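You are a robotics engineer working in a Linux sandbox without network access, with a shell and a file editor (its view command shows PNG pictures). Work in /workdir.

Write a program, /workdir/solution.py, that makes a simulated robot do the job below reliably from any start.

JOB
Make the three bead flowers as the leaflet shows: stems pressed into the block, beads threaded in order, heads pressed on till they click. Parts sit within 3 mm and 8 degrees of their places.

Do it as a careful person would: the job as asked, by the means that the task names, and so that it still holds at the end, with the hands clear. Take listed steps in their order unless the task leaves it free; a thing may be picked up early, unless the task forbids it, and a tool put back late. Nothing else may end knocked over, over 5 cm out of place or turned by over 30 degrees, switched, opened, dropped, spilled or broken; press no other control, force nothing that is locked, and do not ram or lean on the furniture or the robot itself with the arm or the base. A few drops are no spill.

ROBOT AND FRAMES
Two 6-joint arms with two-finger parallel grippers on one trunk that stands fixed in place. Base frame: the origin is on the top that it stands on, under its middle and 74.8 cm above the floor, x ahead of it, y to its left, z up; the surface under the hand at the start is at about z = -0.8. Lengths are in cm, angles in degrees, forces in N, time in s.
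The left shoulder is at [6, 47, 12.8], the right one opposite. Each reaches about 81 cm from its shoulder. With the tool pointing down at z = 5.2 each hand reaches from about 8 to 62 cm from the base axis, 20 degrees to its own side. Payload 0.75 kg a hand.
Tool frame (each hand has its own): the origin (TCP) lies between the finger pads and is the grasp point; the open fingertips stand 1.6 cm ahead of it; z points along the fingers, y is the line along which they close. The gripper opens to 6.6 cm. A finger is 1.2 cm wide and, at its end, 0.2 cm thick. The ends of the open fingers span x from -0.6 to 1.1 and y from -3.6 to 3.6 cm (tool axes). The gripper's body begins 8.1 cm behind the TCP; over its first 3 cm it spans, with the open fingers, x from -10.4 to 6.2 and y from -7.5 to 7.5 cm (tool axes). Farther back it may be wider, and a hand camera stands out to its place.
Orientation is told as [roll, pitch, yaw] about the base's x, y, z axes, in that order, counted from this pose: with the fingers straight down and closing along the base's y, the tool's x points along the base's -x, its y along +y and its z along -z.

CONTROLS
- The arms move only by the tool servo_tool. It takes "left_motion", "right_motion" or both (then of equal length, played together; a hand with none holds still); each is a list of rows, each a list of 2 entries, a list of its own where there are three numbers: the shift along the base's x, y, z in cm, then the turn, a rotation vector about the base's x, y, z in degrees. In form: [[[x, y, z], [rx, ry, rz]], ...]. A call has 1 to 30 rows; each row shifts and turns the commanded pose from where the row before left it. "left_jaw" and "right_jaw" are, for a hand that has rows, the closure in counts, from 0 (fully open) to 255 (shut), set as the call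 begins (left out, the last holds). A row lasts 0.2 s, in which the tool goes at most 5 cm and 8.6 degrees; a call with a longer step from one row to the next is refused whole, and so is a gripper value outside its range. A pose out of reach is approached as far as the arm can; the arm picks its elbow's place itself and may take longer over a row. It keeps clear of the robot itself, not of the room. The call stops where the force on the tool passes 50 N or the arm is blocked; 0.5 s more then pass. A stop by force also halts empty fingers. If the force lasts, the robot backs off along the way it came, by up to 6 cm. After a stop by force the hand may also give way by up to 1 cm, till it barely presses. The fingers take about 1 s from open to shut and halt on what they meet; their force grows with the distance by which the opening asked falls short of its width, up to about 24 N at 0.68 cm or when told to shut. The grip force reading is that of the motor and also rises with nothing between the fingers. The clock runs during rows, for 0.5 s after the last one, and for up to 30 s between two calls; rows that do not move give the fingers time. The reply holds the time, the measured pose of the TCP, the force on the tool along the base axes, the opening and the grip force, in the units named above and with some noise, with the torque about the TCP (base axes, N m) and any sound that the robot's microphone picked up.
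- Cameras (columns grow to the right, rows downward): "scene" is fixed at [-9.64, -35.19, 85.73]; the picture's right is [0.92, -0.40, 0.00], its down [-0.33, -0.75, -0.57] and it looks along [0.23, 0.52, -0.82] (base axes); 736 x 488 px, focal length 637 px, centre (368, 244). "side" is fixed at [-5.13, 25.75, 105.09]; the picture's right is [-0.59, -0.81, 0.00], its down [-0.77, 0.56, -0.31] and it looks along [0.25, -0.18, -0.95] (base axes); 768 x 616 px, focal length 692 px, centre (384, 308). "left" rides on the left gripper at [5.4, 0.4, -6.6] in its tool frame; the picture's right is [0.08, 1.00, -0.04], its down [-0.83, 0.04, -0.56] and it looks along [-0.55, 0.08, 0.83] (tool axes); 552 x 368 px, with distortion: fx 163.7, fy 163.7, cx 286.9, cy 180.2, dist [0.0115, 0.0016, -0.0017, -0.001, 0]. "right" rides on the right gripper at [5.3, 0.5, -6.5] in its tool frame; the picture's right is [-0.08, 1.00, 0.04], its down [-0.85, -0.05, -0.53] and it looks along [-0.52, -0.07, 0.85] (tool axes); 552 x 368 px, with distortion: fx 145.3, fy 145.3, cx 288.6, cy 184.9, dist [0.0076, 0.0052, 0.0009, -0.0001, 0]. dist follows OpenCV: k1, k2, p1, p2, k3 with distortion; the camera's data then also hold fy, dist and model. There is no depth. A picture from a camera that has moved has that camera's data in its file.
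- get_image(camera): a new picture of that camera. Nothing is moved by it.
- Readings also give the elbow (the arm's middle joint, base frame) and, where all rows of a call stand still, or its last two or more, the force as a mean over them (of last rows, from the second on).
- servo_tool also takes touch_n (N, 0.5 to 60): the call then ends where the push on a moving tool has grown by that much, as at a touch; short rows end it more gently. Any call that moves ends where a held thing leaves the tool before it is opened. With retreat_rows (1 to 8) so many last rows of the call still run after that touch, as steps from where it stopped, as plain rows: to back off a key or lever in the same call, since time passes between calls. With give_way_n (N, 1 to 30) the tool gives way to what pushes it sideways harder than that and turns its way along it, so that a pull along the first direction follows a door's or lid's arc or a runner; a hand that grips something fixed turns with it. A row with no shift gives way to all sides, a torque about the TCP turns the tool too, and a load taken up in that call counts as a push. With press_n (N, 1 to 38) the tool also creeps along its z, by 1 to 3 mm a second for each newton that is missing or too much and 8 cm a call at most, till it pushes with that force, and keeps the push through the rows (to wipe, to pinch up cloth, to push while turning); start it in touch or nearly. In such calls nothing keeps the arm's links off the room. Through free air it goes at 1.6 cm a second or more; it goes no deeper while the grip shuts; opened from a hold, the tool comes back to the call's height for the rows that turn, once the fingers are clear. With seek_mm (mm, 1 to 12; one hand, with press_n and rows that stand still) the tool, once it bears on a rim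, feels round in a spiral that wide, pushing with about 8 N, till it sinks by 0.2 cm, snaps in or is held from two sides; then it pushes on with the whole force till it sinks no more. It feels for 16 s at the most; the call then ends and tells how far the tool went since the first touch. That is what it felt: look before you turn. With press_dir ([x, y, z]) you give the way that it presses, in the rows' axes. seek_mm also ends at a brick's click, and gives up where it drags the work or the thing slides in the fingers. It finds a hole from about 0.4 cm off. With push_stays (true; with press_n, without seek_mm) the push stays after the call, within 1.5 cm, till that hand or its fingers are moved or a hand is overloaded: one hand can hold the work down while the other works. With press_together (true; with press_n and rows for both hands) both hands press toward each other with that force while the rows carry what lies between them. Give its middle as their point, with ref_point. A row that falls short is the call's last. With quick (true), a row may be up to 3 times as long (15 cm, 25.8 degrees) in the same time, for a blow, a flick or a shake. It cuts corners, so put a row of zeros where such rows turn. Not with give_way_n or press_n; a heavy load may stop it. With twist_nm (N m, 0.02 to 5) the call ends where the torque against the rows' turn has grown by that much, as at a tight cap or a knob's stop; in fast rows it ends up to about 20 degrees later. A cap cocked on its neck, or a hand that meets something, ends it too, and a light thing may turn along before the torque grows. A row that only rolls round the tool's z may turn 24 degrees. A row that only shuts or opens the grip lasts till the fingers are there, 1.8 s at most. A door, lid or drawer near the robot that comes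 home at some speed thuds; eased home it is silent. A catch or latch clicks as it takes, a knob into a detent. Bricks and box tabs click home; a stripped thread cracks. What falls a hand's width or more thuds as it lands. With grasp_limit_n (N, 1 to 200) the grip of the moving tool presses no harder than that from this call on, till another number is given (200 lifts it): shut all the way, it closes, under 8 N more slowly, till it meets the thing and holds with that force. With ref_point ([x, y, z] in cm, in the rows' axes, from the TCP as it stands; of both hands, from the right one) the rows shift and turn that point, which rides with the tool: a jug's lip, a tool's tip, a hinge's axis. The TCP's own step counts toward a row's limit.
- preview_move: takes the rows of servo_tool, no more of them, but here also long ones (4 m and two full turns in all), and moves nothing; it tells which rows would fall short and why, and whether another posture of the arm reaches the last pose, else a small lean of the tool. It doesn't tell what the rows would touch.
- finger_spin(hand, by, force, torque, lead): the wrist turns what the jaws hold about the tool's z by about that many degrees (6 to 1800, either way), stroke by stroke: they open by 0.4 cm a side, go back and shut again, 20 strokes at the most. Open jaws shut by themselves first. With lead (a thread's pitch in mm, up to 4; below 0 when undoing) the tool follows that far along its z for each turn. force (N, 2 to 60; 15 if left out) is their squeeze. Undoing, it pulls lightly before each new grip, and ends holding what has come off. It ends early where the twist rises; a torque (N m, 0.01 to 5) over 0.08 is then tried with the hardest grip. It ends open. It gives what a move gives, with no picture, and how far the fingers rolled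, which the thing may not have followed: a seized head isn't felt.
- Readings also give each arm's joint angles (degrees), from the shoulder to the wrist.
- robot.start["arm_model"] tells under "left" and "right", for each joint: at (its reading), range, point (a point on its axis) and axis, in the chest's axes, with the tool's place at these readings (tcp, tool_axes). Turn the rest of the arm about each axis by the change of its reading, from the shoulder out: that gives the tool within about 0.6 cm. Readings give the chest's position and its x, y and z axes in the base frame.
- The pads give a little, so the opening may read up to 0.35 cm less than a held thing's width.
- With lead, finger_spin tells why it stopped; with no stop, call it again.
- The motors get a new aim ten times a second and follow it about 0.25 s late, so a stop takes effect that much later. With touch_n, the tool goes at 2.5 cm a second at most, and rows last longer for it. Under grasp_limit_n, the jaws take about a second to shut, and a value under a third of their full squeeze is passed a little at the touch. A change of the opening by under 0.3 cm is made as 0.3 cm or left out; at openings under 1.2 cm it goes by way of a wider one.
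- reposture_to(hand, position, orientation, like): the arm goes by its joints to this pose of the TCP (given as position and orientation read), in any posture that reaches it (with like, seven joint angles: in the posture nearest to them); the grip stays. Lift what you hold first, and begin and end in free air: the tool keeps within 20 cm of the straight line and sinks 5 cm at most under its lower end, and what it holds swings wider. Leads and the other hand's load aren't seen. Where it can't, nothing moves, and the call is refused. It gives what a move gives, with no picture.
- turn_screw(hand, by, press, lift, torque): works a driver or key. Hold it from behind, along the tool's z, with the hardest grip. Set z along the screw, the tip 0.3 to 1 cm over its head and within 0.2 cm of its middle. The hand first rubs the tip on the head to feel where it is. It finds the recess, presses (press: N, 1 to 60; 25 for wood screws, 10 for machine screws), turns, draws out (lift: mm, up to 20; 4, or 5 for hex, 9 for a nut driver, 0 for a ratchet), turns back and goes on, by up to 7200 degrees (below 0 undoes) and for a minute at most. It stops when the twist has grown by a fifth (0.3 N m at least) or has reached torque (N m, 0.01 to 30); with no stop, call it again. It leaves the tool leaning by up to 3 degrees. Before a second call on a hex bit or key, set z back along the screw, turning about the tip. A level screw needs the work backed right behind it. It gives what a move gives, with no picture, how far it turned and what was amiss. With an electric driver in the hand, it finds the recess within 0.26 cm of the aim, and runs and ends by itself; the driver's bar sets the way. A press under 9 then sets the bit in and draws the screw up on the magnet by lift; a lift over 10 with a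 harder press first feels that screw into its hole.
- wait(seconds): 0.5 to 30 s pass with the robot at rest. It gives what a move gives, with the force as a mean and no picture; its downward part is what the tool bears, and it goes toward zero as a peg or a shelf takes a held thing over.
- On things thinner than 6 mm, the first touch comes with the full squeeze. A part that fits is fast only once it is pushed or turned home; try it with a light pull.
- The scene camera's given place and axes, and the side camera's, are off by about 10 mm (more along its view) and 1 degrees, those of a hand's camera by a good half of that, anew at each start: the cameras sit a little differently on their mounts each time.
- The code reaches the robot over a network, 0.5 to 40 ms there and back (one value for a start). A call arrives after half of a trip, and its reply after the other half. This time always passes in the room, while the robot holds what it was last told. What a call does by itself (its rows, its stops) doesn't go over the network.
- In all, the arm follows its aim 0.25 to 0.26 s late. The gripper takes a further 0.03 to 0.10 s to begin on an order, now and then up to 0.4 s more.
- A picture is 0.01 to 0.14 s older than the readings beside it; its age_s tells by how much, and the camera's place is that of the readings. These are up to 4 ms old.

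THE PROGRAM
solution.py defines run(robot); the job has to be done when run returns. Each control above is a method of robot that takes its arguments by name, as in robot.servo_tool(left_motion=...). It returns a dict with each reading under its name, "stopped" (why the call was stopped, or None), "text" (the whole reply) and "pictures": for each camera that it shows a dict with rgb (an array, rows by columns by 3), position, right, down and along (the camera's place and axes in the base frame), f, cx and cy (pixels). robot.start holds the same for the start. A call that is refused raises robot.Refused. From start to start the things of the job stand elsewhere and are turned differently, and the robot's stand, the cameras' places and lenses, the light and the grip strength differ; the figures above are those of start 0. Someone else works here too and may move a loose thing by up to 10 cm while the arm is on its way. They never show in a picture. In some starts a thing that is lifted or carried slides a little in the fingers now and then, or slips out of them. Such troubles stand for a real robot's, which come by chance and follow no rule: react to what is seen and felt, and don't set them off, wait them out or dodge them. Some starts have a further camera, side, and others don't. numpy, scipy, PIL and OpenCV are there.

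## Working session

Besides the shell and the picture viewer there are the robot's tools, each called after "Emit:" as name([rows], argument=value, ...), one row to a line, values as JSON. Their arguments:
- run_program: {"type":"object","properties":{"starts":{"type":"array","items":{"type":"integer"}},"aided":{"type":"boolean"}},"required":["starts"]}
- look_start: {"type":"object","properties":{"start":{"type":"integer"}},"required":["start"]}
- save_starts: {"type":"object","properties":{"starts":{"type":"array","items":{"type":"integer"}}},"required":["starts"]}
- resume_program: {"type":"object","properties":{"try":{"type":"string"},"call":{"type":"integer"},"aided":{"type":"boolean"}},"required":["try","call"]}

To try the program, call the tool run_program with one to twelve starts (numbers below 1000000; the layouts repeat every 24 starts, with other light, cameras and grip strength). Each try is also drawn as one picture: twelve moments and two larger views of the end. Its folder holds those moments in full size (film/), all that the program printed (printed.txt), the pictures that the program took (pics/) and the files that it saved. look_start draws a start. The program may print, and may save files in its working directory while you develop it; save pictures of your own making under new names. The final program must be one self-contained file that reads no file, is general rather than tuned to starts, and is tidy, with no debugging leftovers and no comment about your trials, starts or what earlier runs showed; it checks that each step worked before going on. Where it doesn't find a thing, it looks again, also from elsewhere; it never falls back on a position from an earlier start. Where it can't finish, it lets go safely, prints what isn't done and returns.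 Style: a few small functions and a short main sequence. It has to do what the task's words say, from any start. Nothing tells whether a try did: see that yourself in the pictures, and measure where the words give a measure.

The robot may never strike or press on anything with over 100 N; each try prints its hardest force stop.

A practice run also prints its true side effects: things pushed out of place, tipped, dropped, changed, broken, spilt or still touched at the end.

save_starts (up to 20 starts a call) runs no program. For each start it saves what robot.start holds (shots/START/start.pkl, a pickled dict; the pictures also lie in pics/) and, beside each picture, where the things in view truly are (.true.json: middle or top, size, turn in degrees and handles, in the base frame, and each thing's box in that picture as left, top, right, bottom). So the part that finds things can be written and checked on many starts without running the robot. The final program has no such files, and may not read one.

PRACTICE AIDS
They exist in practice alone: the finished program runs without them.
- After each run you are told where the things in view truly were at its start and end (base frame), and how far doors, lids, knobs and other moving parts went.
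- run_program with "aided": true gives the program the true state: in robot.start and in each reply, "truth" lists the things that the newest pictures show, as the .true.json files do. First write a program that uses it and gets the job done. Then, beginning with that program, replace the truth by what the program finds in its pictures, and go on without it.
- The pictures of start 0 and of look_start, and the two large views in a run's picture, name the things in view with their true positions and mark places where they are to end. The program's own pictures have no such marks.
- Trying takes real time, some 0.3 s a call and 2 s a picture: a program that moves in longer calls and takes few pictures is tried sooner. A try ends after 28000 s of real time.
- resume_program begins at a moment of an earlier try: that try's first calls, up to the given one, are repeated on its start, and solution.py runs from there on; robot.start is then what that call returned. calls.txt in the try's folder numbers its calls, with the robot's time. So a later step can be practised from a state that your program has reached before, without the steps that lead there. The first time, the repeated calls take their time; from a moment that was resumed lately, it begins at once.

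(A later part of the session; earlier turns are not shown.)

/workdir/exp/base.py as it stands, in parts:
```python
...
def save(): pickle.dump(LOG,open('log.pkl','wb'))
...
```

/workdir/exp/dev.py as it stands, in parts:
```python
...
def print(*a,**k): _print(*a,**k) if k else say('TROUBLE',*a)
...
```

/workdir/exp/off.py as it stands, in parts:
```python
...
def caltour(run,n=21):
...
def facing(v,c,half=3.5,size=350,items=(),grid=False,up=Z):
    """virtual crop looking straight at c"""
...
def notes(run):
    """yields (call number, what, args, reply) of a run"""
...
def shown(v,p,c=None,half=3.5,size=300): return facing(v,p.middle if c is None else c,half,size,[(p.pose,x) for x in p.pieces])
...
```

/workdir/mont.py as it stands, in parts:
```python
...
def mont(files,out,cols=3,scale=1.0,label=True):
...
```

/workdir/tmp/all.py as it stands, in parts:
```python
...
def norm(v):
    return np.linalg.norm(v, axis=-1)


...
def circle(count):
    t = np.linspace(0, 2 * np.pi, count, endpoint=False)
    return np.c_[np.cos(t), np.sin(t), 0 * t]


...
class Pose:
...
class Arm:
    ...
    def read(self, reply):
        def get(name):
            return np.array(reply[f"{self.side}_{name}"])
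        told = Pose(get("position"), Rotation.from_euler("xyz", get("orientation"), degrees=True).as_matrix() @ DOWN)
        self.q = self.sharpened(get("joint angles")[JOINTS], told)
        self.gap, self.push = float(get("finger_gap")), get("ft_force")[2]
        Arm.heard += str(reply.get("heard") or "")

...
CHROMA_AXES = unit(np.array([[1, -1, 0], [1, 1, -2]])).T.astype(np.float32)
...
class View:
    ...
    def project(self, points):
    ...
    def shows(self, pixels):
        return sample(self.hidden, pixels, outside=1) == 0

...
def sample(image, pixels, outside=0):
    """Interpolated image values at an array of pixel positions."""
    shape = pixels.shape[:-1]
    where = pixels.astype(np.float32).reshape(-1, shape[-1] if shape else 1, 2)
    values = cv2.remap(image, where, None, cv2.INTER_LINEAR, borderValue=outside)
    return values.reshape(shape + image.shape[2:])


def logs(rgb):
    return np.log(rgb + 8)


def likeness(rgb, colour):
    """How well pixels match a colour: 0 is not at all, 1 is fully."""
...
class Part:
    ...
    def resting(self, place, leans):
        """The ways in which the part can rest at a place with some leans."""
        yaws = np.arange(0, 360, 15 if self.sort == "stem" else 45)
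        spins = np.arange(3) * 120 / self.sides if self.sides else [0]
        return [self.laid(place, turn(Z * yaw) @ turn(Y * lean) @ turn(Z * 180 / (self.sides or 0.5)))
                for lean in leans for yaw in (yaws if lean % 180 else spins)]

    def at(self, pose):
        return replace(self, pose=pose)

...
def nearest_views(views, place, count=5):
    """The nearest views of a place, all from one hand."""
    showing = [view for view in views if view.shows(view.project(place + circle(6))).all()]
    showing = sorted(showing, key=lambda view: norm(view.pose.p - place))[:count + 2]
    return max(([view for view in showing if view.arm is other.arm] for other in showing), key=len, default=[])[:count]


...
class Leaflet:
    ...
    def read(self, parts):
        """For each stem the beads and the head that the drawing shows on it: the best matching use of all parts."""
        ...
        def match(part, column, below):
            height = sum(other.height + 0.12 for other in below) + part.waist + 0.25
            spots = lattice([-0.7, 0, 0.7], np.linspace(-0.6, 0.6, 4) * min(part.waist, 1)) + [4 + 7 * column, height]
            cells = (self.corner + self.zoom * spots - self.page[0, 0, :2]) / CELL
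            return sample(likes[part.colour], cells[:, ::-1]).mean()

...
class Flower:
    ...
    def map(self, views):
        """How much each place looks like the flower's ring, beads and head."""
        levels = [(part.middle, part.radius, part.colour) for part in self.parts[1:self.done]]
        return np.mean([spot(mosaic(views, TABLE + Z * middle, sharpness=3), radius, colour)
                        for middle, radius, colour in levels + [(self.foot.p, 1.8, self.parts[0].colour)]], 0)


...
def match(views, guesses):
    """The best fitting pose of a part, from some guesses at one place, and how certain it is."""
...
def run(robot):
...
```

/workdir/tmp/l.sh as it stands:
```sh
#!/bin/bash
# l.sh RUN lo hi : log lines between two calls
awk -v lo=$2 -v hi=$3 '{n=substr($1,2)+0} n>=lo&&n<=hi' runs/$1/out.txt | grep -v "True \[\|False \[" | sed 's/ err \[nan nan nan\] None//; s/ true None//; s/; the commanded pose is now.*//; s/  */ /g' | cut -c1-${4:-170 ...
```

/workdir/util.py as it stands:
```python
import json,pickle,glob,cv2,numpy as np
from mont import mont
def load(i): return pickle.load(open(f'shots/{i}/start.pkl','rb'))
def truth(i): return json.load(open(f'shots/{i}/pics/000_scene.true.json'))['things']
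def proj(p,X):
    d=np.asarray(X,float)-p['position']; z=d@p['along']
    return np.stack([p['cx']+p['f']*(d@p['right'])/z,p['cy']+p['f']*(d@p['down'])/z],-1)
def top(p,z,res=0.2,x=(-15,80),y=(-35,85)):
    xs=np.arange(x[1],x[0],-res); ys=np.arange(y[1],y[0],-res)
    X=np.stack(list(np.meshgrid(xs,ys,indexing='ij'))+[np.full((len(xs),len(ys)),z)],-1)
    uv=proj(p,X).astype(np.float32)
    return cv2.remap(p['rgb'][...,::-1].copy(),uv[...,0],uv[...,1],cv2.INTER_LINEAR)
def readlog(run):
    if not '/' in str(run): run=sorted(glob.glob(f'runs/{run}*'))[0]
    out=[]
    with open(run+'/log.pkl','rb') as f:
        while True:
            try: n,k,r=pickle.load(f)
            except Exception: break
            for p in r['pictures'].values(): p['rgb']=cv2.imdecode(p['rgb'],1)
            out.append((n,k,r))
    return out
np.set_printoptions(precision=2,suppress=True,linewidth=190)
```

View /workdir/tmp/a.png

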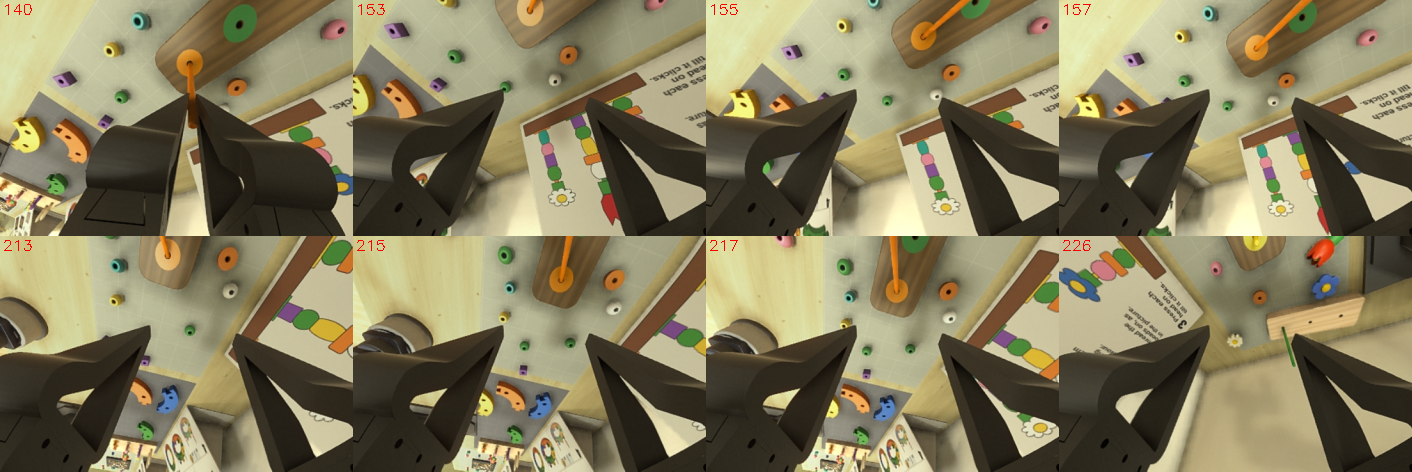

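```bash
cd /workdir && export OMP_NUM_THREADS=1 OPENBLAS_NUM_THREADS=1; ls runs/038_start160 runs/038_start160/film; cat tmp/r.py; cat exp/off.py
```

```text
runs/038_start160:
calls.txt
film
film.png
log.pkl
notes.pkl
out.txt
pics
printed.txt
solution.py

runs/038_start160/film:
00_0s.png
01_25s.png
02_51s.png
03_90s.png
04_114s.png
05_143s.png
06_177s.png
07_223s.png
08_277s.png
09_330s.png
10_410s.png
11_495s.png
"""r.py RUN lo hi: raw readings"""
exec(open('exp/off.py').read())
for n,w,get,L in notes(sys.argv[1]):
    if w=='scene': A={a.side:a for a in get()[0].arms};break
for k in range(int(sys.argv[2]),int(sys.argv[3])+1):
    nm,kw,r=L[k]
    if nm=='servo_tool':
        s='left' if 'left_motion' in kw else 'right';a=A[s];a.read(r);print(k,r['time'],s[0],len(kw[s+'_motion']),a.pose.p.round(2),r[s+'_ft_force'],a.gap,r[s+'_grasp_force'],r.get('heard') or '',(r['stopped'] or '')[:20])
import sys,time,re;sys.path.insert(0,'.')
from util import *
import os
def say(*a): print(*[('%.2f'%x if isinstance(x,float) else x) for x in a])
open('tmp/all.py','w').write(''.join(open(f).read() for f in sorted(glob.glob('src/*.py'))))
exec(compile(open('tmp/all.py').read(),'tmp/all.py','exec'))
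def tourviews(run,n=21):
    L=readlog(run);n=21 if int(re.findall(r'\d{3}_',run)[0][:3])<33 else 24
    class Rb: start=L[0][2]
    A={s:Arm(Rb,s) for s in('left','right')};V=[]
    for name,k,r in L[1:]:
        if name=='get_image':
            V.append(View(r['pictures'][k['camera']],A[k['camera']]))
            if len(V)==n: break
        else:
            for a in A.values(): a.read(r)
    return list(A.values()),V,truth(int(run.split('start')[1])%24)
def caltour(run,n=21):
    f='tmp/cal_%s.pkl'%run.split('/')[-1]
    A,V,T=tourviews(run,n)
    if not os.path.exists(f):
        M=Matches(V);calibrate(A,M);pickle.dump(([(a.offsets,a.mount.p,a.mount.R,a.balance) for a in A],M.points()),open(f,'wb'))
    c,P=pickle.load(open(f,'rb'))
    for a,(o,p,R,b) in zip(A,c): a.offsets,a.mount,a.balance=o,Pose(p,R),b
    for v in V: v.follow_arm()
    return A,V,T,P
def facing(v,c,half=3.5,size=350,items=(),grid=False,up=Z):
    """virtual crop looking straight at c"""
    c=np.array(c,float);d=unit(c-v.pose.p);r=unit(np.cross(d,up+.01*X));u=np.cross(r,d);t=np.linspace(-half,half,size)
    im=cv2.remap(v.rgb[...,::-1].copy(),v.project(c+t[None,:,None]*r-t[:,None,None]*u).astype(np.float32),None,cv2.INTER_CUBIC);k=(size-1)/2/half
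    if grid:
        for a,b in lattice(*[np.arange(-int(half),half)]*2): cv2.circle(im,(int((a+half)*k+.5),int((b+half)*k+.5)),2 if a==b==0 else 1,(255,0,0),-1)
    for i,pts,px,_ in trace(v,items):
        pose=items[i][0]
        for p,ok in zip(pose(pts)-v.pose.p,v.shows(px)):
            p=p*norm(c-v.pose.p)/(p@d);cv2.circle(im,(int((p@r+half)*k*8),int((half-p@u)*k*8)),7,(0,0,255) if ok else (255,0,0),-1,16,3)
    return im
def plot(S,V,h=1.5):
    im=mosaic(V,TABLE+Z*(S.table+h)).astype(np.uint8);im=np.ascontiguousarray(im[...,::-1])
    def poly(pts,c): cv2.polylines(im,[cv2.convexHull(np.round((pts-TABLE[0,0])[:,1::-1]/CELL).astype(np.int32))],True,c)
    for s in S.stands+S.leaflet.sheets+S.walls: poly(s.points,(0,0,255))
    for s in S.clutter: poly(s.pose.p[None]+.1*circle(4),(0,0,0))
    for p in S.parts:
        if p.pose is not None: poly(p.middle+1.4*(p.pose(p.points)-p.middle),(255,0,0))
    return im[::-1,::-1]
NAMES=[None,'green bead','orange bead','pink bead','purple bead','green bead','yellow bead','orange bead','white bead','teal bead','pink bead','purple bead','green bead','yellow stem','blue head','green stem']
def check(S,T):
    E=[min([p.pose(Z*p.height/2)-t['centre'] for p in S.parts if str(p)==n and p.pose is not None] or [np.ones(3)*99],key=norm) for n,t in list(zip(NAMES,T))[1:]];m=np.median(E,0)
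    return 'shift',m,'table %.2f scale %.3f'%(S.table-T[0]['foot_top_z'][0],S.scale*22/T[0]['size'][0]),[(n,e-m) for n,e in zip(NAMES[1:],E) if norm(e-m)>.55],'missing',[str(p) for p in S.parts if p.pose is None]
import zlib
def notes(run):
    """yields (call number, what, args, reply) of a run"""
    if '/' not in run: run=sorted(glob.glob(f'runs/{run}*'))[0]
    L=[]
    with open(run+'/log.pkl','rb') as f:
        while True:
            try: L.append(pickle.load(f))
            except Exception: break
    A={}
    def back(o):
        if isinstance(o,tuple) and len(o)==2 and o[0]=='View':
            n,k,r=L[o[1]];a=A[k['camera']];a.read(next(x[2] for x in L[o[1]::-1] if 'left_position' in x[2]))
            p=r['pictures'][k['camera']];v=View(dict(p,rgb=cv2.imdecode(p['rgb'],1)),a);v.n=o[1];return v
        if isinstance(o,tuple) and len(o)==2 and isinstance(o[1],dict):
            x=object.__new__(globals()[o[0]]);vars(x).update(back(o[1]));return modern(x)
        if isinstance(o,dict): return {k:back(v) for k,v in o.items()}
        if isinstance(o,list): return [back(v) for v in o]
        return o
    with open(run+'/notes.pkl','rb') as f:
        while True:
            try: n,what,z=pickle.load(f)
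            except Exception: break
            get=lambda z=z:back(pickle.loads(zlib.decompress(z)))
            if what=='scene': A.update({a.side:a for a in get()[0].arms})
            yield n,what,get,L
def shown(v,p,c=None,half=3.5,size=300): return facing(v,p.middle if c is None else c,half,size,[(p.pose,x) for x in p.pieces])
def tours(run,only=None):
    """yields (n, builder after the survey, views) of the later tours"""
    last=None
    for n,w,get,L in notes(run):
        if w=='scene' and last and (only is None or n in only):
            B=get()[0];A={a.side:a for a in B.arms};V=[]
            for i in range(last+1,n+1):
                nm,k,r=L[i]
                if nm=='get_image':
                    p=r['pictures'][k['camera']];V.append(View(dict(p,rgb=cv2.imdecode(p['rgb'],1)),A[k['camera']]))
                elif 'left_position' in r: [a.read(r) for a in A.values()]
            yield n,B,V
        last=n or 1
def between(run,lo,hi):
    """the builder as last noted before call lo, and the views of calls lo..hi"""
    for n,w,get,L in notes(run):
        if n>lo: break
        if w in('scene','move'): g=get
    B=g()[0];A={a.side:a for a in B.arms};V=[]
    for nm,k,r in L[lo:hi+1]:
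        if nm=='get_image':
            if k['camera'] in A: p=r['pictures'][k['camera']];V.append(View(dict(p,rgb=cv2.imdecode(p['rgb'],1)),A[k['camera']]))
        elif 'left_position' in r: [a.read(r) for a in A.values()]
    return B,V,L
def fresh(p):
    """a noted part with today's model"""
    k=next(x for x in KIT if str(x)==str(p));k=k.scaled(p.waist/k.waist).at(p.pose);vars(p).update(vars(k));return p
def modern(x):
    if isinstance(x,Part) and x.sort!='flower': fresh(x)
    if isinstance(x,Scene) and isinstance(x.rack,list): x.rack=x.rack[0]
    if isinstance(x,Scene): x.first_views=None
    return x
KIT=kit()
def firsts(run,S):
    if '/' not in run: run=sorted(glob.glob(f'runs/{run}*'))[0]
    V=caltour(run)[1]
    for view in V:
        for sheet in S.leaflet.sheets: view.hide(sheet.pose(lattice(np.linspace(-1, 1, 9), np.linspace(-0.7, 1, 9), [1]) * sheet.half))
    return V
```

View /workdir/runs/038_start160/film.png

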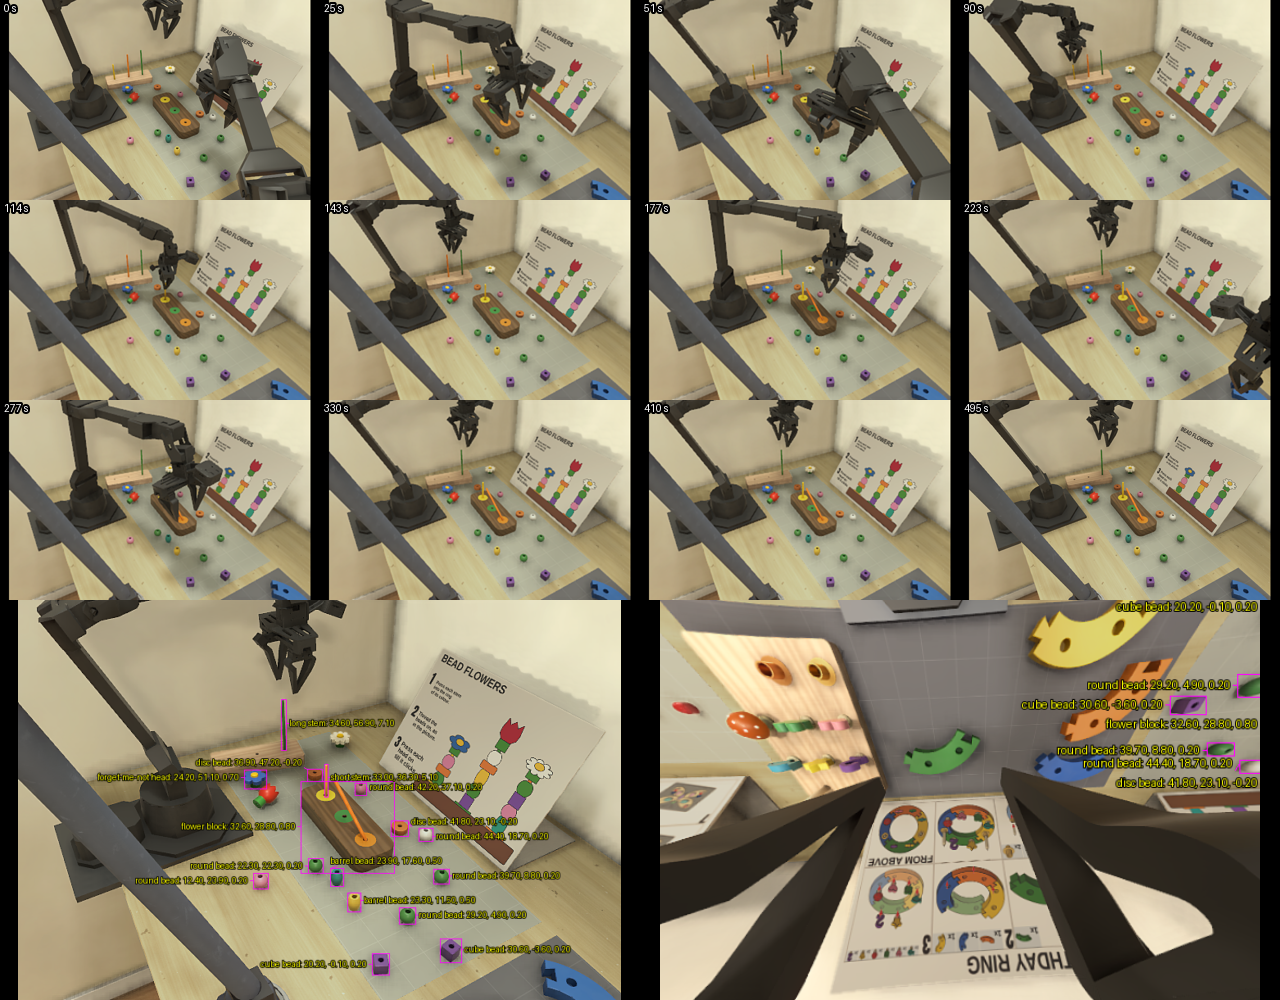

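```bash
cd /workdir && export OMP_NUM_THREADS=1 OPENBLAS_NUM_THREADS=1; sh tmp/l.sh 038_start159 0 60 170 | grep -v "bead \[" | head -20;  sh tmp/l.sh 038_start159 270 340 170 | grep -v "probe" | head -30; sh tmp/l.sh 038_start159 905 1140 170 | grep -v "probe" | head -60
```

```text
[52 61s] block 0.89
[52 61s] block 0.89
[52 61s] green stem [54.67 40.34 0.38] 1.83 0.84 1.08
[52 61s] orange stem [49.34 43.37 0.26] 1.01 0.88 0.80
[52 61s] yellow stem [44.07 46.37 0.16] 0.68 0.85 0.95
[52 61s] red head [48.55 34.84 0.86] 79.80 0.79 0.99
[52 61s] blue head [35.18 31.19 -0.25] 0.04 0.93 0.61
[52 61s] white head [14.82 28.57 -1.25] 0.01 0.36 0.30
[52 61s] white head [ 15.75 -19.76 -0.67] 0.03 0.39 0.27
[52 61s] white head [12.89 -1.77 -0.59] 0.01 0.58 0.24
[52 61s] white head [ 25.12 -17.45 -0.16] 0.02 0.37 0.18
[52 61s] white head [-6.9 0.49 2.35] 89.38 0.48 0.88
[52 61s] white head [ 1.05 -1.69 1.59] 90.06 0.48 0.87
[52 61s] white head [51. -5.79 2.94] 95.30 0.47 0.84
[52 61s] white head [ 12.68 -18.22 0.11] 49.37 0.39 0.82
[52 61s] SCENE scale 1.02 table -0.55 missing [] lying ['red head', 'white head'] [0, 0, 0]
[52 61s] MOVE yellow stem left mount 1.51 [44.39 46.37 8.24] 0 -> [30.14 13.42 8.55] 0
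[60 98s] see 3 moved [0.01 0.04 0.28] lean 0.81 cert 0.76
[270 281s] press 6.00 5.90 [-0.02 0.1 0.21]
[271 282s] press 10.00 12.60 [-0.1 0.14 0.21]
[272 283s] press 14.00 15.60 [-0.12 0.2 0.18]
[273 284s] press 18.00 21.40 [ 0.05 -0.1 0.19]
[274 285s] !! ['heard: snap']
[274 285s] press 22.00 22.70 [0.04 0.05 0.1 ]
[276 287s] MOVE green bead left mount 1.72 [36.23 3.74 1.79] 0 -> [29.88 13.64 9.48] 0
[283 292s] see 3 moved [0.04 0. 0.01] lean 0.01 cert 0.04
[283 292s] other 76.00 -89.99 0.15
[283 292s] TROUBLE Trouble with the green bead: the green bead is no longer where it was
[333 356s] block 0.81
[333 356s] green bead [44.79 4.21 -0.31] 0.02 0.83 2.16
[333 356s] SCENE scale 1.02 table -0.55 missing [] lying ['red head', 'white head'] [1, 1, 1]
[333 356s] MOVE green bead left mount 3.80 [44.31 4.33 1.82] -10 -> [30.2 13.79 9.29] -10
[911 897s] hold 3 mid [-0.01 0.02 0.07] turn [ 0.2 0.1 -0.5] cert 0.89
[911 897s] column [-0.05 0.01 -0.13] lean [ 0.3 -0. ] share 0.76 [0.9 0. 0.6 1. 0.4]
[917 902s] OVER (0, 0) col [-0.03 0.01] miss [-0.01 0.03 0.36]
[922 906s] !! ['heard: snap']
[922 906s] press 6.00 4.70 [-0.1 0.03 -0.15]
[923 907s] in [-0.01 -0.02 -0.14] push 3.50 gap 4.31
[925 910s] TROUBLE Trouble with the white head: no way to get at the white head
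[975 973s] block 0.72
[975 973s] white head [ 15.27 -15.11 -1.14] 0.02 0.40 0.39
[975 973s] white head [ 12.41 -16.41 -0.54] 0.01 0.35 0.33
[975 973s] white head [12.85 -1.17 -0.65] 0.02 0.67 0.22
[975 973s] white head [-5.84 49.67 0.92] 48.88 0.54 0.53
[975 973s] white head [-6.36 33.77 1.11] 89.89 0.41 0.50
[975 973s] SCENE scale 1.02 table -0.55 missing [] lying ['red head', 'white head'] [5, 6, 5]
[975 973s] MOVE white head left shift 22.24 [-7.9 49.73 2.74] -30 -> [ 8. 17.99 2.21] 19
[976 1004s] TROUBLE Trouble with the white head: no free way for the left arm
[1026 1065s] block 0.65
[1026 1065s] white head [13. -1.77 -0.72] 0.03 0.62 0.13
[1026 1065s] SCENE scale 1.02 table -0.55 missing ['white head'] lying ['red head'] [5, 6, 5]
[1026 1065s] TROUBLE Trouble with the white head: the white head is not in sight
[1077 1158s] block 0.69
[1077 1158s] white head [ -4.68 -30.68 0.19] 49.05 0.36 0.78
[1077 1158s] SCENE scale 1.02 table -0.55 missing ['white head'] lying ['red head'] [5, 6, 5]
[1077 1158s] TROUBLE Trouble with the white head: the white head is not in sight
[1130 1251s] block 0.67
[1130 1251s] white head [ 15.55 -19.85 -0.45] 0.02 0.37 0.15
[1130 1251s] white head [-6.13 51.47 0.34] 49.36 0.68 0.70
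[1130 1251s] white head [-10.3 -8.85 1.26] 89.25 0.54 0.54
[1130 1251s] white head [-8.22 -3.6 1.08] 46.69 0.61 0.53
[1130 1251s] SCENE scale 1.02 table -0.55 missing [] lying ['red head', 'white head'] [5, 6, 5]
[1130 1251s] MOVE white head left shift 65.99 [-5.32 52.09 2.34] -10 -> [33.93 40.38 2.21] -10
[1131 1282s] TROUBLE Trouble with the white head: no free way for the left arm
[1131 1282s] TROUBLE Stopped: the white head could not be handled. Not mounted: white head, red head.
[1133 1286s] real time 1781.90 cpu 449.59
```

View /workdir/runs/038_start159/film.png

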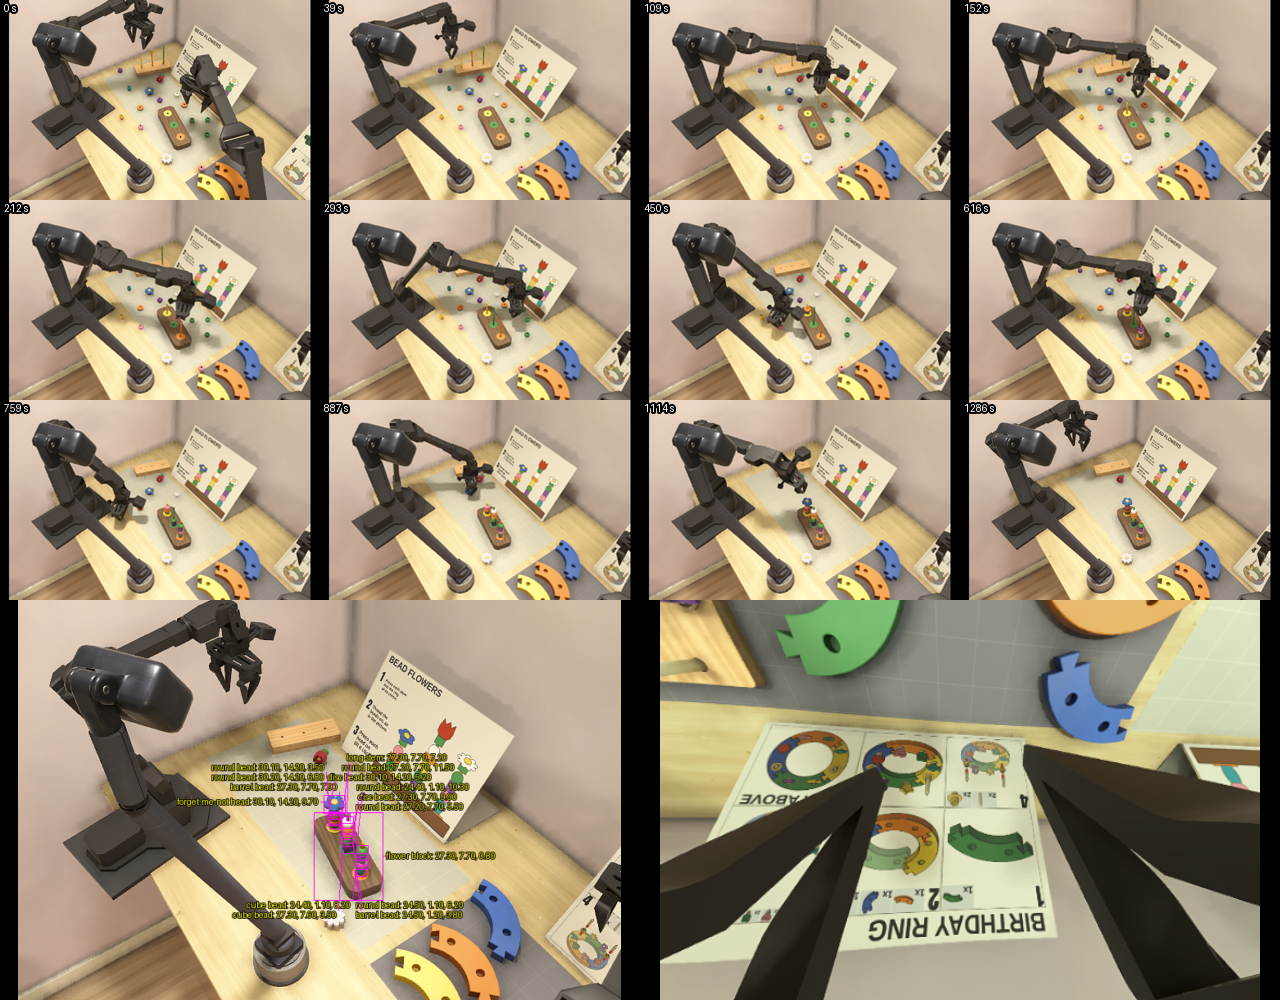

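```bash
cd /workdir && export OMP_NUM_THREADS=1 OPENBLAS_NUM_THREADS=1; cat tmp/s.py; cat > tmp/w1.py <<'EOF'
exec(open('exp/off.py').read())
A,V,T,P=caltour('runs/038_start159')
for n,w,get,L in notes('038_start159'):
    if w=='scene': S=get()[0].scene;break
p=[q for q in S.parts if str(q)=='white head'][0]
c=np.array([12.89,-1.77,-.59])
N=nearest_views(V,c+2*Z)
pose,shown_=match(V,p.resting(c,[0]));print(pose.p,shown_,[(v.arm.side,v.pose.p.round()) for v in N],[a.balance for a in A])
allv=sorted([v for v in V if v.shows(v.project(c+circle(6))).all()],key=lambda v:norm(v.pose.p-c))[:10]
print([v.arm.side for v in allv])
ims=[facing(v,c+2*Z,4,240) for v in allv]+[shown(v,p.at(pose),None,4,240) for v in N]
mont(ims,'tmp/a.png',5)
EOF
python tmp/w1.py
```

```text
exec(open('exp/off.py').read())
from multiprocessing import Pool
if sys.argv[-1]!='v': say=lambda *a:None
def one(run):
    A,V,T,P=caltour(run);t=time.time()
    try: S=Scene(V,P)
    except Failed as e: return print(run,e)
    c=check(S,T);bad=[(n,e.round(1).tolist()) for n,e in c[3] if norm(e)>1]
    ly=[str(p) for p in S.parts if p.pose and p.upright==(p.colour=='red')]
    print(run[-3:],*([bad,c[5],ly] if bad or c[5] or ly else []),end=' | ',flush=True);S.first_views=None;pickle.dump(S,open('tmp/scene_%s.pkl'%run[5:],'wb'))
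with Pool(2) as P: P.map(one,sorted(sum([glob.glob('runs/'+a+'*') for a in sys.argv[1:] if a!='v'],[])),1)
[12.96 -1.76 -0.72] 0.6016681628266314 [('left', array([20., 11., 29.])), ('left', array([ 9., 14., 31.])), ('left', array([17., 20., 32.])), ('left', array([32., 22., 32.]))] [array([1.03, 1.  , 1.19]), array([1.  , 1.02, 1.28])]
['right', 'left', 'right', 'left', 'right', 'left', 'right', 'left', 'right', 'left']
```

View /workdir/tmp/a.png

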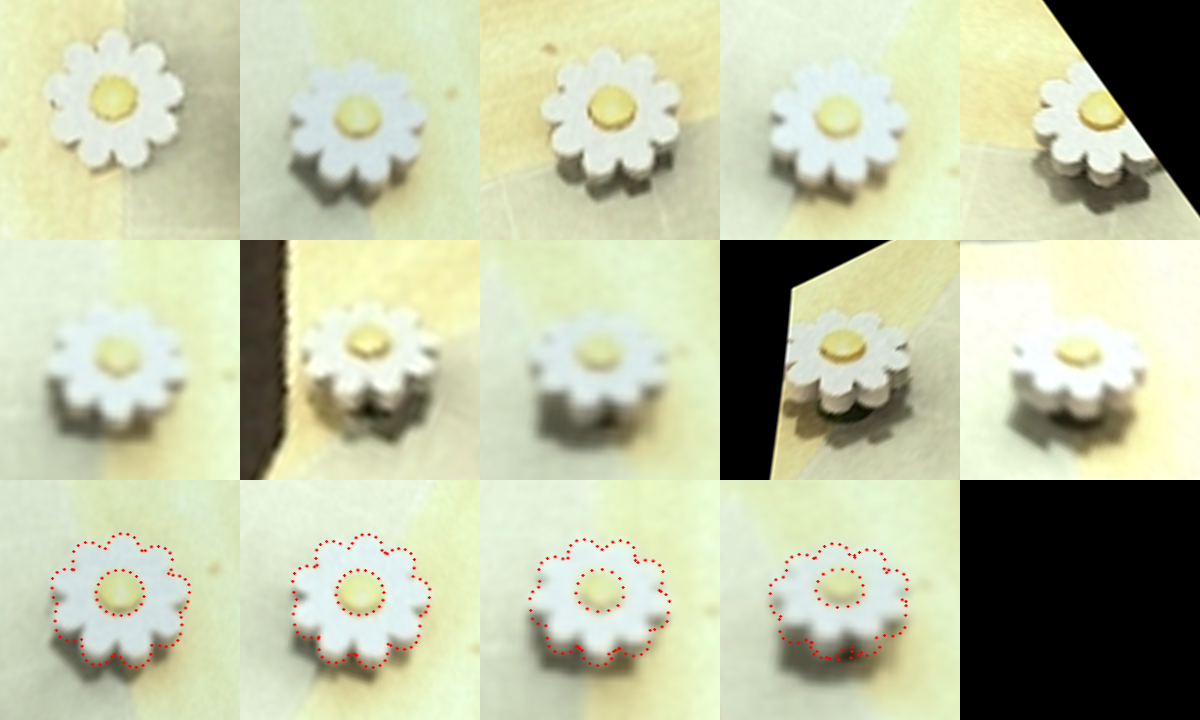

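```bash
cd /workdir && export OMP_NUM_THREADS=1 OPENBLAS_NUM_THREADS=1; cat tmp/m.py | head -30; ls tmp/cal_* | wc -l; ls runs | grep -c .; df -h . | tail -1; python - <<'EOF'
import glob,re
rows=[]
for f in sorted(glob.glob('runs/03[3-8]_*/out.txt')):
    c={}
    for l in open(f):
        if 'SCENE' in l: break
        m=re.search(r'\]\s+(\w+ (?:head|bead|stem)) \[(.*?)\] (\S+) (\S+) (\S+)',l)
        if m: c.setdefault(m[1],[]).append((float(m[4])**3*float(m[5]),float(m[4]),float(m[5])))
    for k,v in c.items():
        b=max(v);rows.append((b[0],f[5:17],k,b[1:]))
for r in sorted(rows)[:25]: print('%.3f'%r[0],*r[1:])
EOF
```

```text
"""m.py RUNGLOB: certainty margins by part"""
import re,glob,sys,collections,numpy as np
R=collections.defaultdict(list)
for d in sorted(glob.glob('runs/'+sys.argv[1]+'_*')):
    first=True;best={};cur=None
    for l in open(d+'/out.txt'):
        if 'SCENE' in l and first:
            first=False
            for k,v in best.items(): R[k,'survey'].append(v[1]);R[k,'score'].append(v[0])
        m=re.search(r'\]\s+(\w+ (?:bead|head|stem)) \[.*\] (\S+) (\S+) (\S+)$',l)
        if m and first: s=float(m[3]);best[m[1]]=max(best.get(m[1],(0,0)),(s**3*float(m[4]),s))
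        m=re.search(r'MOVE (\w+ \w+)',l)
        if m: cur=m[1]
        m=re.search(r'(see|hold|sits) .* cert (\S+)',l)
        if m: R[cur,m[1]].append(float(m[2]))
for p in sorted({k[0] for k in R}): print(p.ljust(12),' '.join('%s %s/%.2f'%(w,','.join(('%.2f'%x).lstrip('0') for x in sorted(R[p,w])[:3]),np.median(R[p,w])) for w in('survey','score','see','hold','sits') if R[p,w]))
68
136
/dev/vda        252G   18G   64G  22% /
0.097 038_start159 white head (0.48, 0.88)
0.148 034_start131 white head (0.63, 0.59)
0.165 033_start125 white head (0.48, 1.49)
0.202 036_start151 blue head (0.73, 0.52)
0.215 033_start121 orange stem (0.75, 0.51)
0.228 037_start152 red head (0.78, 0.48)
0.237 036_start152 red head (0.79, 0.48)
0.239 038_start157 blue head (0.88, 0.35)
0.249 033_start124 orange stem (0.91, 0.33)
0.258 033_start124 yellow stem (0.85, 0.42)
0.277 035_start144 white bead (0.56, 1.58)
0.286 033_start121 white bead (0.56, 1.63)
0.295 038_start162 blue head (0.75, 0.7)
0.296 034_start137 red head (0.73, 0.76)
0.297 038_start161 blue head (0.61, 1.31)
0.313 033_start121 yellow stem (0.85, 0.51)
0.316 034_start131 blue head (0.74, 0.78)
0.333 035_start147 green stem (0.8, 0.65)
0.334 034_start127 yellow stem (0.76, 0.76)
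0.343 035_start148 blue head (0.9, 0.47)
0.345 034_start135 white head (0.81, 0.65)
0.345 035_start140 yellow stem (0.81, 0.65)
0.351 038_start166 yellow stem (0.81, 0.66)
0.367 034_start128 orange stem (0.84, 0.62)
0.369 035_start147 yellow stem (0.82, 0.67)
```

```bash
cd /workdir && export OMP_NUM_THREADS=1 OPENBLAS_NUM_THREADS=1; cat > tmp/w2.py <<'EOF'
"""collects raw colours of the daisy's petals and eye in first tours"""
exec(open('exp/off.py').read())
from multiprocessing import Pool
say=lambda *a:None
def one(run):
    try:
        A,V,T,P=caltour(run)
        for n,w,get,L in notes(run):
            if w=='scene': S=get()[0].scene;break
    except Exception as e: return []
    p=[q for q in S.parts if str(q)=='white head'][0]
    if '159' in run: p.pose=Pose(np.array([12.96,-1.76,-.6]))
    if p.pose is None: return []
    out=[]
    for v in V:
        pts=p.pose(circle(16)*1.4*S.scale+Z*2.25*S.scale);eye=p.pose(circle(6)*.25+Z*2.6*S.scale)
        if norm(v.pose.p-p.pose.p)<42 and v.shows(v.project(p.pose(circle(8)*3+2*Z))).all():
            out.append((int(run.split('start')[1]),v.arm.side=='left',*np.median(sample(v.rgb,v.project(pts)),0),*np.median(sample(v.rgb,v.project(eye)),0),*v.arm.balance))
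    return out
runs={}
for r in sorted(glob.glob('runs/029*')+glob.glob('runs/03[0-8]_*')): runs.setdefault(r.split('start')[1],r)
with Pool(2) as P: R=np.array(sum(P.map(one,runs.values(),1),[]),float)
np.save('tmp/white.npy',R);print(R.shape,len(runs))
EOF
time python tmp/w2.py 2>&1 | tail -3
```

```text
(458, 11) 78
real	1m16.140s
user	2m24.041s
sys	0m4.866s
```

```bash
cd /workdir && export OMP_NUM_THREADS=1 OPENBLAS_NUM_THREADS=1; cat > tmp/w3.py <<'EOF'
exec(open('exp/off.py').read())
R=np.load('tmp/white.npy');W,E,B=R[:,2:5],R[:,5:8],R[:,8:]
ch=lambda c:logs(c)@CHROMA_AXES
g=np.log(B)@CHROMA_AXES
lum=W.mean(1)
for lo,hi in [(60,150),(150,175),(175,190),(190,205),(205,220),(220,232),(232,245),(245,256)]:
    m=(lum>=lo)&(lum<hi)
    if m.sum()<4: continue
    c=ch(W[m]);k=np.linalg.lstsq(np.c_[g[m].ravel(),np.tile(np.eye(2),(m.sum(),1))],-c.ravel(),rcond=None)[0]
    b=np.minimum(W[m]*B[m],255);e=np.minimum(E[m]*B[m],255)
    print(lo,hi,m.sum(),'gain share',k.round(2),'bal chroma',ch(b).mean(0).round(2),ch(b).std(0).round(2),'white like',np.percentile(likeness(b,'white'),[5,50]).round(2),'eye like',np.percentile(likeness(e,'yellow'),[5,50]).round(2),'eye-petal',norm(ch(E[m])-ch(W[m])).min().round(2))
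print(R[R[:,0]==159].round(2))
EOF
python tmp/w3.py
```

```text
60 150 4 gain share [ 0.33 -0.04 -0.09] bal chroma [0.04 0.03] [0.01 0.05] white like [0.73 1.  ] eye like [0.8  1.01] eye-petal 0.71
150 175 16 gain share [ 0.59 -0.03 -0.06] bal chroma [0.02 0.01] [0.02 0.05] white like [0.85 1.  ] eye like [0.66 1.16] eye-petal 0.53
175 190 16 gain share [ 0.71 -0.02 -0.02] bal chroma [ 0.   -0.02] [0.02 0.04] white like [0.85 1.  ] eye like [0.57 0.87] eye-petal 0.5
190 205 32 gain share [ 0.56 -0.01 -0.01] bal chroma [-0.   -0.03] [0.03 0.04] white like [0.71 1.  ] eye like [0.42 0.85] eye-petal 0.4
205 220 79 gain share [0.6  0.   0.01] bal chroma [-0.02 -0.05] [0.03 0.03] white like [0.76 1.  ] eye like [0.39 0.64] eye-petal 0.42
220 232 74 gain share [0.5  0.01 0.02] bal chroma [-0.02 -0.04] [0.03 0.03] white like [0.81 1.  ] eye like [0.18 0.62] eye-petal 0.23
232 245 100 gain share [0.45 0.01 0.03] bal chroma [-0.02 -0.02] [0.02 0.02] white like [0.93 1.  ] eye like [0.21 0.54] eye-petal 0.21
245 256 137 gain share [0.14 0.   0.  ] bal chroma [-0. -0.] [0.01 0.01] white like [1. 1.] eye like [0.2  0.48] eye-petal 0.15
[[159.     1.   226.   241.5  241.   229.   239.5  177.5    1.03   1.     1.19]
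 [159.     1.   210.5  225.5  225.   213.   223.5  167.5    1.03   1.     1.19]
 [159.     1.   227.   242.   240.   225.5  237.   181.     1.03   1.     1.19]
 [159.     0.   227.   233.5  218.5  227.   224.5  144.     1.     1.02   1.28]
 [159.     0.   225.5  233.   214.5  229.5  225.   147.5    1.     1.02   1.28]]
```

```bash
cd /workdir && for f in runs/029*/out.txt runs/03[014589]_*/out.txt; do grep -H "TROUBLE" $f | grep -v "are made\|Stopped\|not in sight" | head -3; done | sed 's/runs\///; s/\/out.txt//; s/TROUBLE //; s/Trouble with //; s/_start/_/' | cut -c1-135
```

```text
029_84:[159 174s] the green stem: stopped in row 1 (left hand): the force on the tool passed its limit at 67 N (the readings are from a
029_84:[208 243s] the green stem: stopped in row 2 (left hand): the force on the tool passed its limit at 50 N (the readings are from a
029_84:[255 311s] the green stem: stopped in row 2 (left hand): the force on the tool passed its limit at 67 N (the readings are from a
029_85:[46 55s] Looking again: not all stems were found
029_85:[794 753s] the white bead: the white bead is not on its flower
029_86:[319 304s] the pink bead: the pink bead is no longer where it was
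029_87:[216 225s] the green stem: the green stem is not on its flower
029_87:[269 306s] the green stem: the green stem is no longer where it was
030_108:[355 328s] the green stem: the green stem does not go on
030_111:[423 404s] the pink bead: the pink bead is no longer where it was
030_90:[318 287s] the green stem: the green stem does not go on
030_90:[501 447s] the green stem: the green stem does not go on
030_92:[756 715s] the blue head: the blue head is no longer where it was
030_93:[282 269s] the green bead: the green bead is no longer where it was
030_94:[759 703s] the white head: no way to get at the white head
030_94:[805 758s] the white head: no way to get at the white head
030_94:[850 816s] the white head: no way to get at the white head
030_95:[862 822s] the blue head: the block is no longer where it was
030_95:[916 896s] the blue head: the block is no longer where it was
030_95:[970 964s] the blue head: the block is no longer where it was
031_101:[275 281s] the orange bead: the fingers have no good hold of the orange bead
031_101:[902 871s] the red head: stopped in row 6 (left hand): the held thing left the tool; the commanded pose is now the measured one
031_101:[912 879s] the red head: the red head is not on its flower
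031_102:[312 314s] the orange bead: the block is no longer where it was
031_102:[897 889s] the orange bead: the fingers have no good hold of the orange bead
031_103:[182 195s] the orange stem: the orange stem is not on its flower
031_103:[290 316s] the orange stem: the orange stem is not on its flower
031_103:[414 454s] the orange stem: the orange stem is not on its flower
031_104:[361 354s] the teal bead: the block is no longer where it was
031_107:[598 570s] the green bead: the block is no longer where it was
031_107:[639 622s] the green bead: the block was not found
031_107:[690 700s] the green bead: stopped in row 3 (left hand): the held thing left the tool; the commanded pose is now the measured o
031_118:[708 683s] the green bead: the robot is in its own way
031_118:[754 770s] the green bead: the robot is in its own way
031_118:[800 858s] the green bead: the robot is in its own way
031_119:[260 290s] the green bead: the block is no longer where it was
031_119:[382 442s] the orange bead: the block is no longer where it was
031_119:[988 1056s] the blue head: stopped in row 4 (left hand): the held thing left the tool; the commanded pose is now the measured o
031_96:[438 426s] the teal bead: the fingers have no good hold of the teal bead
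031_98:[745 685s] the purple bead: the fingers have no good hold of the purple bead
034_126:[825 838s] the blue head: stopped in row 6 (left hand): the held thing left the tool; the commanded pose is now the measured on
034_126:[883 937s] the blue head: out of the left arm's reach
034_126:[941 1038s] the blue head: out of the left arm's reach
034_127:[252 262s] the green bead: the green bead is no longer where it was
034_128:[267 275s] the green bead: the green bead is no longer where it was
034_131:[448 445s] the purple bead: no way to get at the purple bead
034_132:[521 493s] the green bead: the fingers have no good hold of the green bead
034_134:[249 273s] the green bead: the green bead is no longer where it was
034_136:[237 245s] the green bead: the fingers have no good hold of the green bead
034_137:[365 370s] the teal bead: the fingers have no good hold of the teal bead
034_137:[817 799s] the blue head: something is in the hand's way
034_137:[1003 1029s] the red head: out of the left arm's reach
035_138:[784 754s] the white head: the white head is no longer where it was
035_142:[423 429s] the teal bead: the robot is in its own way
035_143:[961 938s] the red head: the red head is not on its flower
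035_144:[464 464s] the purple bead: the purple bead is no longer where it was
035_147:[327 325s] the orange bead: the robot is in its own way
035_147:[390 405s] the orange bead: the robot is in its own way
038_156:[238 247s] the green stem: the green stem did not click
038_159:[283 292s] the green bead: the green bead is no longer where it was
038_159:[925 910s] the white head: no way to get at the white head
038_159:[976 1004s] the white head: no free way for the left arm
038_160:[157 177s] the orange stem: the block is no longer where it was
038_160:[217 250s] the orange stem: the orange stem is not on its flower
038_166:[274 307s] the green bead: the green bead is no longer where it was
038_167:[488 480s] the green bead: the green bead is no longer where it was
```

```bash
cd /workdir && export OMP_NUM_THREADS=1 OPENBLAS_NUM_THREADS=1; cat tmp/d.py; cat tmp/t.py; grep -l "DROP white head" runs/03*/out.txt; grep -n "white head" runs/032*/out.txt | grep -v "\] *white head \[" | head
```

```text
"""d.py [starts] [v]: surveys after the drops of run 032"""
exec(open('exp/off.py').read())
from multiprocessing import Pool
if sys.argv[-1]!='v': say=lambda *a:None
KIND={'green bead':'round','pink bead':'round','white bead':'round','orange bead':'disc','purple bead':'cube','yellow bead':'barrel','teal bead':'barrel','yellow stem':'short','green stem':'long','orange stem':'medium|mid','blue head':'forget','white head':'daisy','red head':'tulip'}
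def one(run):
    out=[];ims=[];B=None;drops=[(int(a),b) for a,b in re.findall(r'\[(\d+) \d+s\] DROP (\w+ \w+)',open(run+'/out.txt').read())]
    for n,w,get,L in notes(run):
        if w=='scene' and B is None: B=get()[0];A={a.side:a for a in B.arms};S=B.scene;S.first_views=firsts(run,S)
        elif w=='mark': lo=n
        elif w=='scene':
            V=[]
            for nm,k,r in L[lo:n]:
                if nm=='get_image': p=r['pictures'][k['camera']];V.append(View(dict(p,rgb=cv2.imdecode(p['rgb'],1)),A[k['camera']]))
                else: [a.read(r) for a in A.values()]
            T={(t['name'],tuple(np.round(t['centre']))):t for _,_,r in L[lo+3:n+1] for t in r.get('truth') or []};T=list(T.values());t0=time.time()
            S.survey(V);r=[];used=set();blk=[t for t in T if 'block' in t['name']];sh=S.block.p-1.6*Z-blk[0]['centre'] if blk else 0*Z
            for t in T:
                if 'block' in t['name']: continue
                c=[(norm(p.pose(Z*p.height/2)-sh-t['centre']),i,p) for i,p in enumerate(S.parts) if p.pose and re.search(KIND[str(p)],t['name'])]
                d,i,p=min(c,default=(9,0,0))
                if d>2: r.append('LOST %s %s %d'%(t['name'],t['centre'],t['tilt']));continue
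                a=angle(p.pose.axis,Z);used.add(i)
                if min(abs(a-t['tilt']),abs(180-a-t['tilt']) if p.sort!='head' else 99)>12: r.append('TILT %s %d/%d'%(p,a,t['tilt']))
            out.append('%s:%d %.0fs T%d missing %s %s other %s'%(run[-2:],n,time.time()-t0,len(T),[str(p) for p in S.parts if not p.pose],r,[(str(p),*p.middle[:2].round().astype(int).tolist(),round(angle(p.pose.axis,Z))) for i,p in enumerate(S.parts) if p.pose and i not in used and not p.upright]))
            ims.append(cv2.resize(plot(S,V,.8)[40:],None,fx=1.5,fy=1.5))
    return out,ims
I=[]
with Pool(2) as P:
    for o,ims in P.map(one,['runs/032_start'+a for a in [a for a in sys.argv[1:] if a!='v'] or '73 76 81 86 88 91'.split()],1): [print(l) for l in o];I+=ims[-1:]
mont(I,'tmp/a.png',3)
"""t.py RUN n...: redo later surveys"""
exec(open('exp/off.py').read())
if sys.argv[-1]!='v': say=lambda *a:a[0]=='   block' and print('%.2f'%a[1],end=' ')
for n,B,V in tours(sys.argv[1],[int(a) for a in sys.argv[2:] if a!='v'] or None):
    S=B.scene;S.first_views=firsts(sys.argv[1],S);t=time.time()
    try: S.survey(V)
    except Failed as e: print(n,e);continue
    print(n,'%.0fs'%(time.time()-t),S.block.p.round(1),round(heading(S.block.R[:,0]),1),'missing',[str(p) for p in S.loose if p.pose is None],[(str(p),p.middle.round(1).tolist(),round(heading(p.pose.axis)),round(angle(p.pose.axis,Z))) for p in S.loose if p.pose and (p.upright==(p.colour=='red') or p.pose.p[2]>S.table+2)],flush=True)
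runs/032_start73/out.txt
runs/032_start86/out.txt
runs/032_start88/out.txt
runs/032_start91/out.txt
runs/033_start121/out.txt
runs/033_start122/out.txt
runs/033_start123/out.txt
runs/033_start125/out.txt
runs/032_start73/out.txt:8:[46 56s]    white head True [45.76 29.92 -0.07] 0.85 0.42
runs/032_start73/out.txt:66:[229 280s]    white head True [45.77 29.91 -0.12] 0.84 0.50
runs/032_start73/out.txt:122:[424 522s] DROP white head [43.13 23.79  9.66]
runs/032_start73/out.txt:140:[486 597s]    white head True [45.76 32.02 -0.56] 0.46 0.52
runs/032_start76/out.txt:8:[46 55s]    white head True [25.95 -9.17 -0.74] 0.34 0.64
runs/032_start76/out.txt:9:[46 55s]    white head True [ 45.21 -18.58  -0.02] 0.84 0.58
runs/032_start76/out.txt:26:[61 88s] skip white head out of the right arm's reach
runs/032_start76/out.txt:58:[243 289s]    white head True [26.29 -9.41 -0.66] 0.39 0.65
runs/032_start76/out.txt:59:[243 289s]    white head True [26.27 47.32  0.74] 0.31 0.34
runs/032_start76/out.txt:60:[243 289s]    white head True [ 17.82 -21.39  -0.23] 0.34 0.25
```

```bash
cd /workdir && export OMP_NUM_THREADS=1 OPENBLAS_NUM_THREADS=1; time python tmp/d.py > tmp/d_before.txt 2>&1; cut -c1-230 tmp/d_before.txt
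```

```text
73:229 59s T16 missing [] ['TILT yellow stem 68/93', 'TILT blue head 87/180'] other [('red head', 58, 45, 79), ('orange stem', 31, 35, 71)]
73:486 94s T0 missing [] [] other [('yellow stem', 37, 35, 67), ('blue head', 23, 20, 82), ('green stem', 40, 28, 81), ('purple bead', 43, 7, 91), ('green bead', 3, 10, 46), ('yellow bead', 12, -15, 83), ('red head', 58, 54, 78), 
76:243 102s T16 missing [] [] other [('red head', 44, 22, 78), ('orange stem', 37, 34, 89), ('white head', 37, -17, 179)]
76:526 40s T16 missing [] [] other [('red head', 49, 25, 80), ('orange stem', 33, 25, 91), ('white head', 37, -17, 179)]
81:240 63s T16 missing ['orange stem'] [] other [('red head', 34, 29, 78)]
81:494 26s T16 missing [] [] other [('red head', 30, 36, 79), ('orange stem', 18, 46, 92)]
86:236 37s T0 missing ['orange bead'] [] other [('green stem', 33, 37, 90), ('yellow bead', 20, 26, 85), ('red head', 35, 30, 79), ('orange stem', 37, 27, 89)]
86:409 127s T0 missing [] [] other [('yellow stem', 38, 37, 88), ('blue head', 43, 6, 94), ('green stem', 33, 37, 89), ('yellow bead', 20, 26, 85), ('red head', 35, 30, 79), ('orange stem', 38, 27, 89), ('pink bead', 45, 31, 47), 
88:229 33s T0 missing [] [] other [('blue head', 31, 46, 93), ('green bead', 49, 11, 47), ('yellow bead', 19, 1, 83), ('red head', 24, 39, 79), ('orange stem', 25, 46, 88), ('teal bead', 22, 13, 84), ('pink bead', 15, 29, 77), ('g
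88:399 36s T16 missing ['red head'] [] other [('orange stem', 25, 47, 90)]
91:242 22s T16 missing [] [] other [('red head', 43, 8, 79)]
91:488 103s T0 missing [] [] other [('yellow stem', 43, 22, 91), ('red head', 43, 9, 79), ('orange stem', 38, 18, 89), ('teal bead', 33, 16, 82), ('pink bead', 57, 26, 76), ('green bead', 49, 22, 46)]
real	7m11.931s
user	12m24.414s
sys	0m3.193s
```

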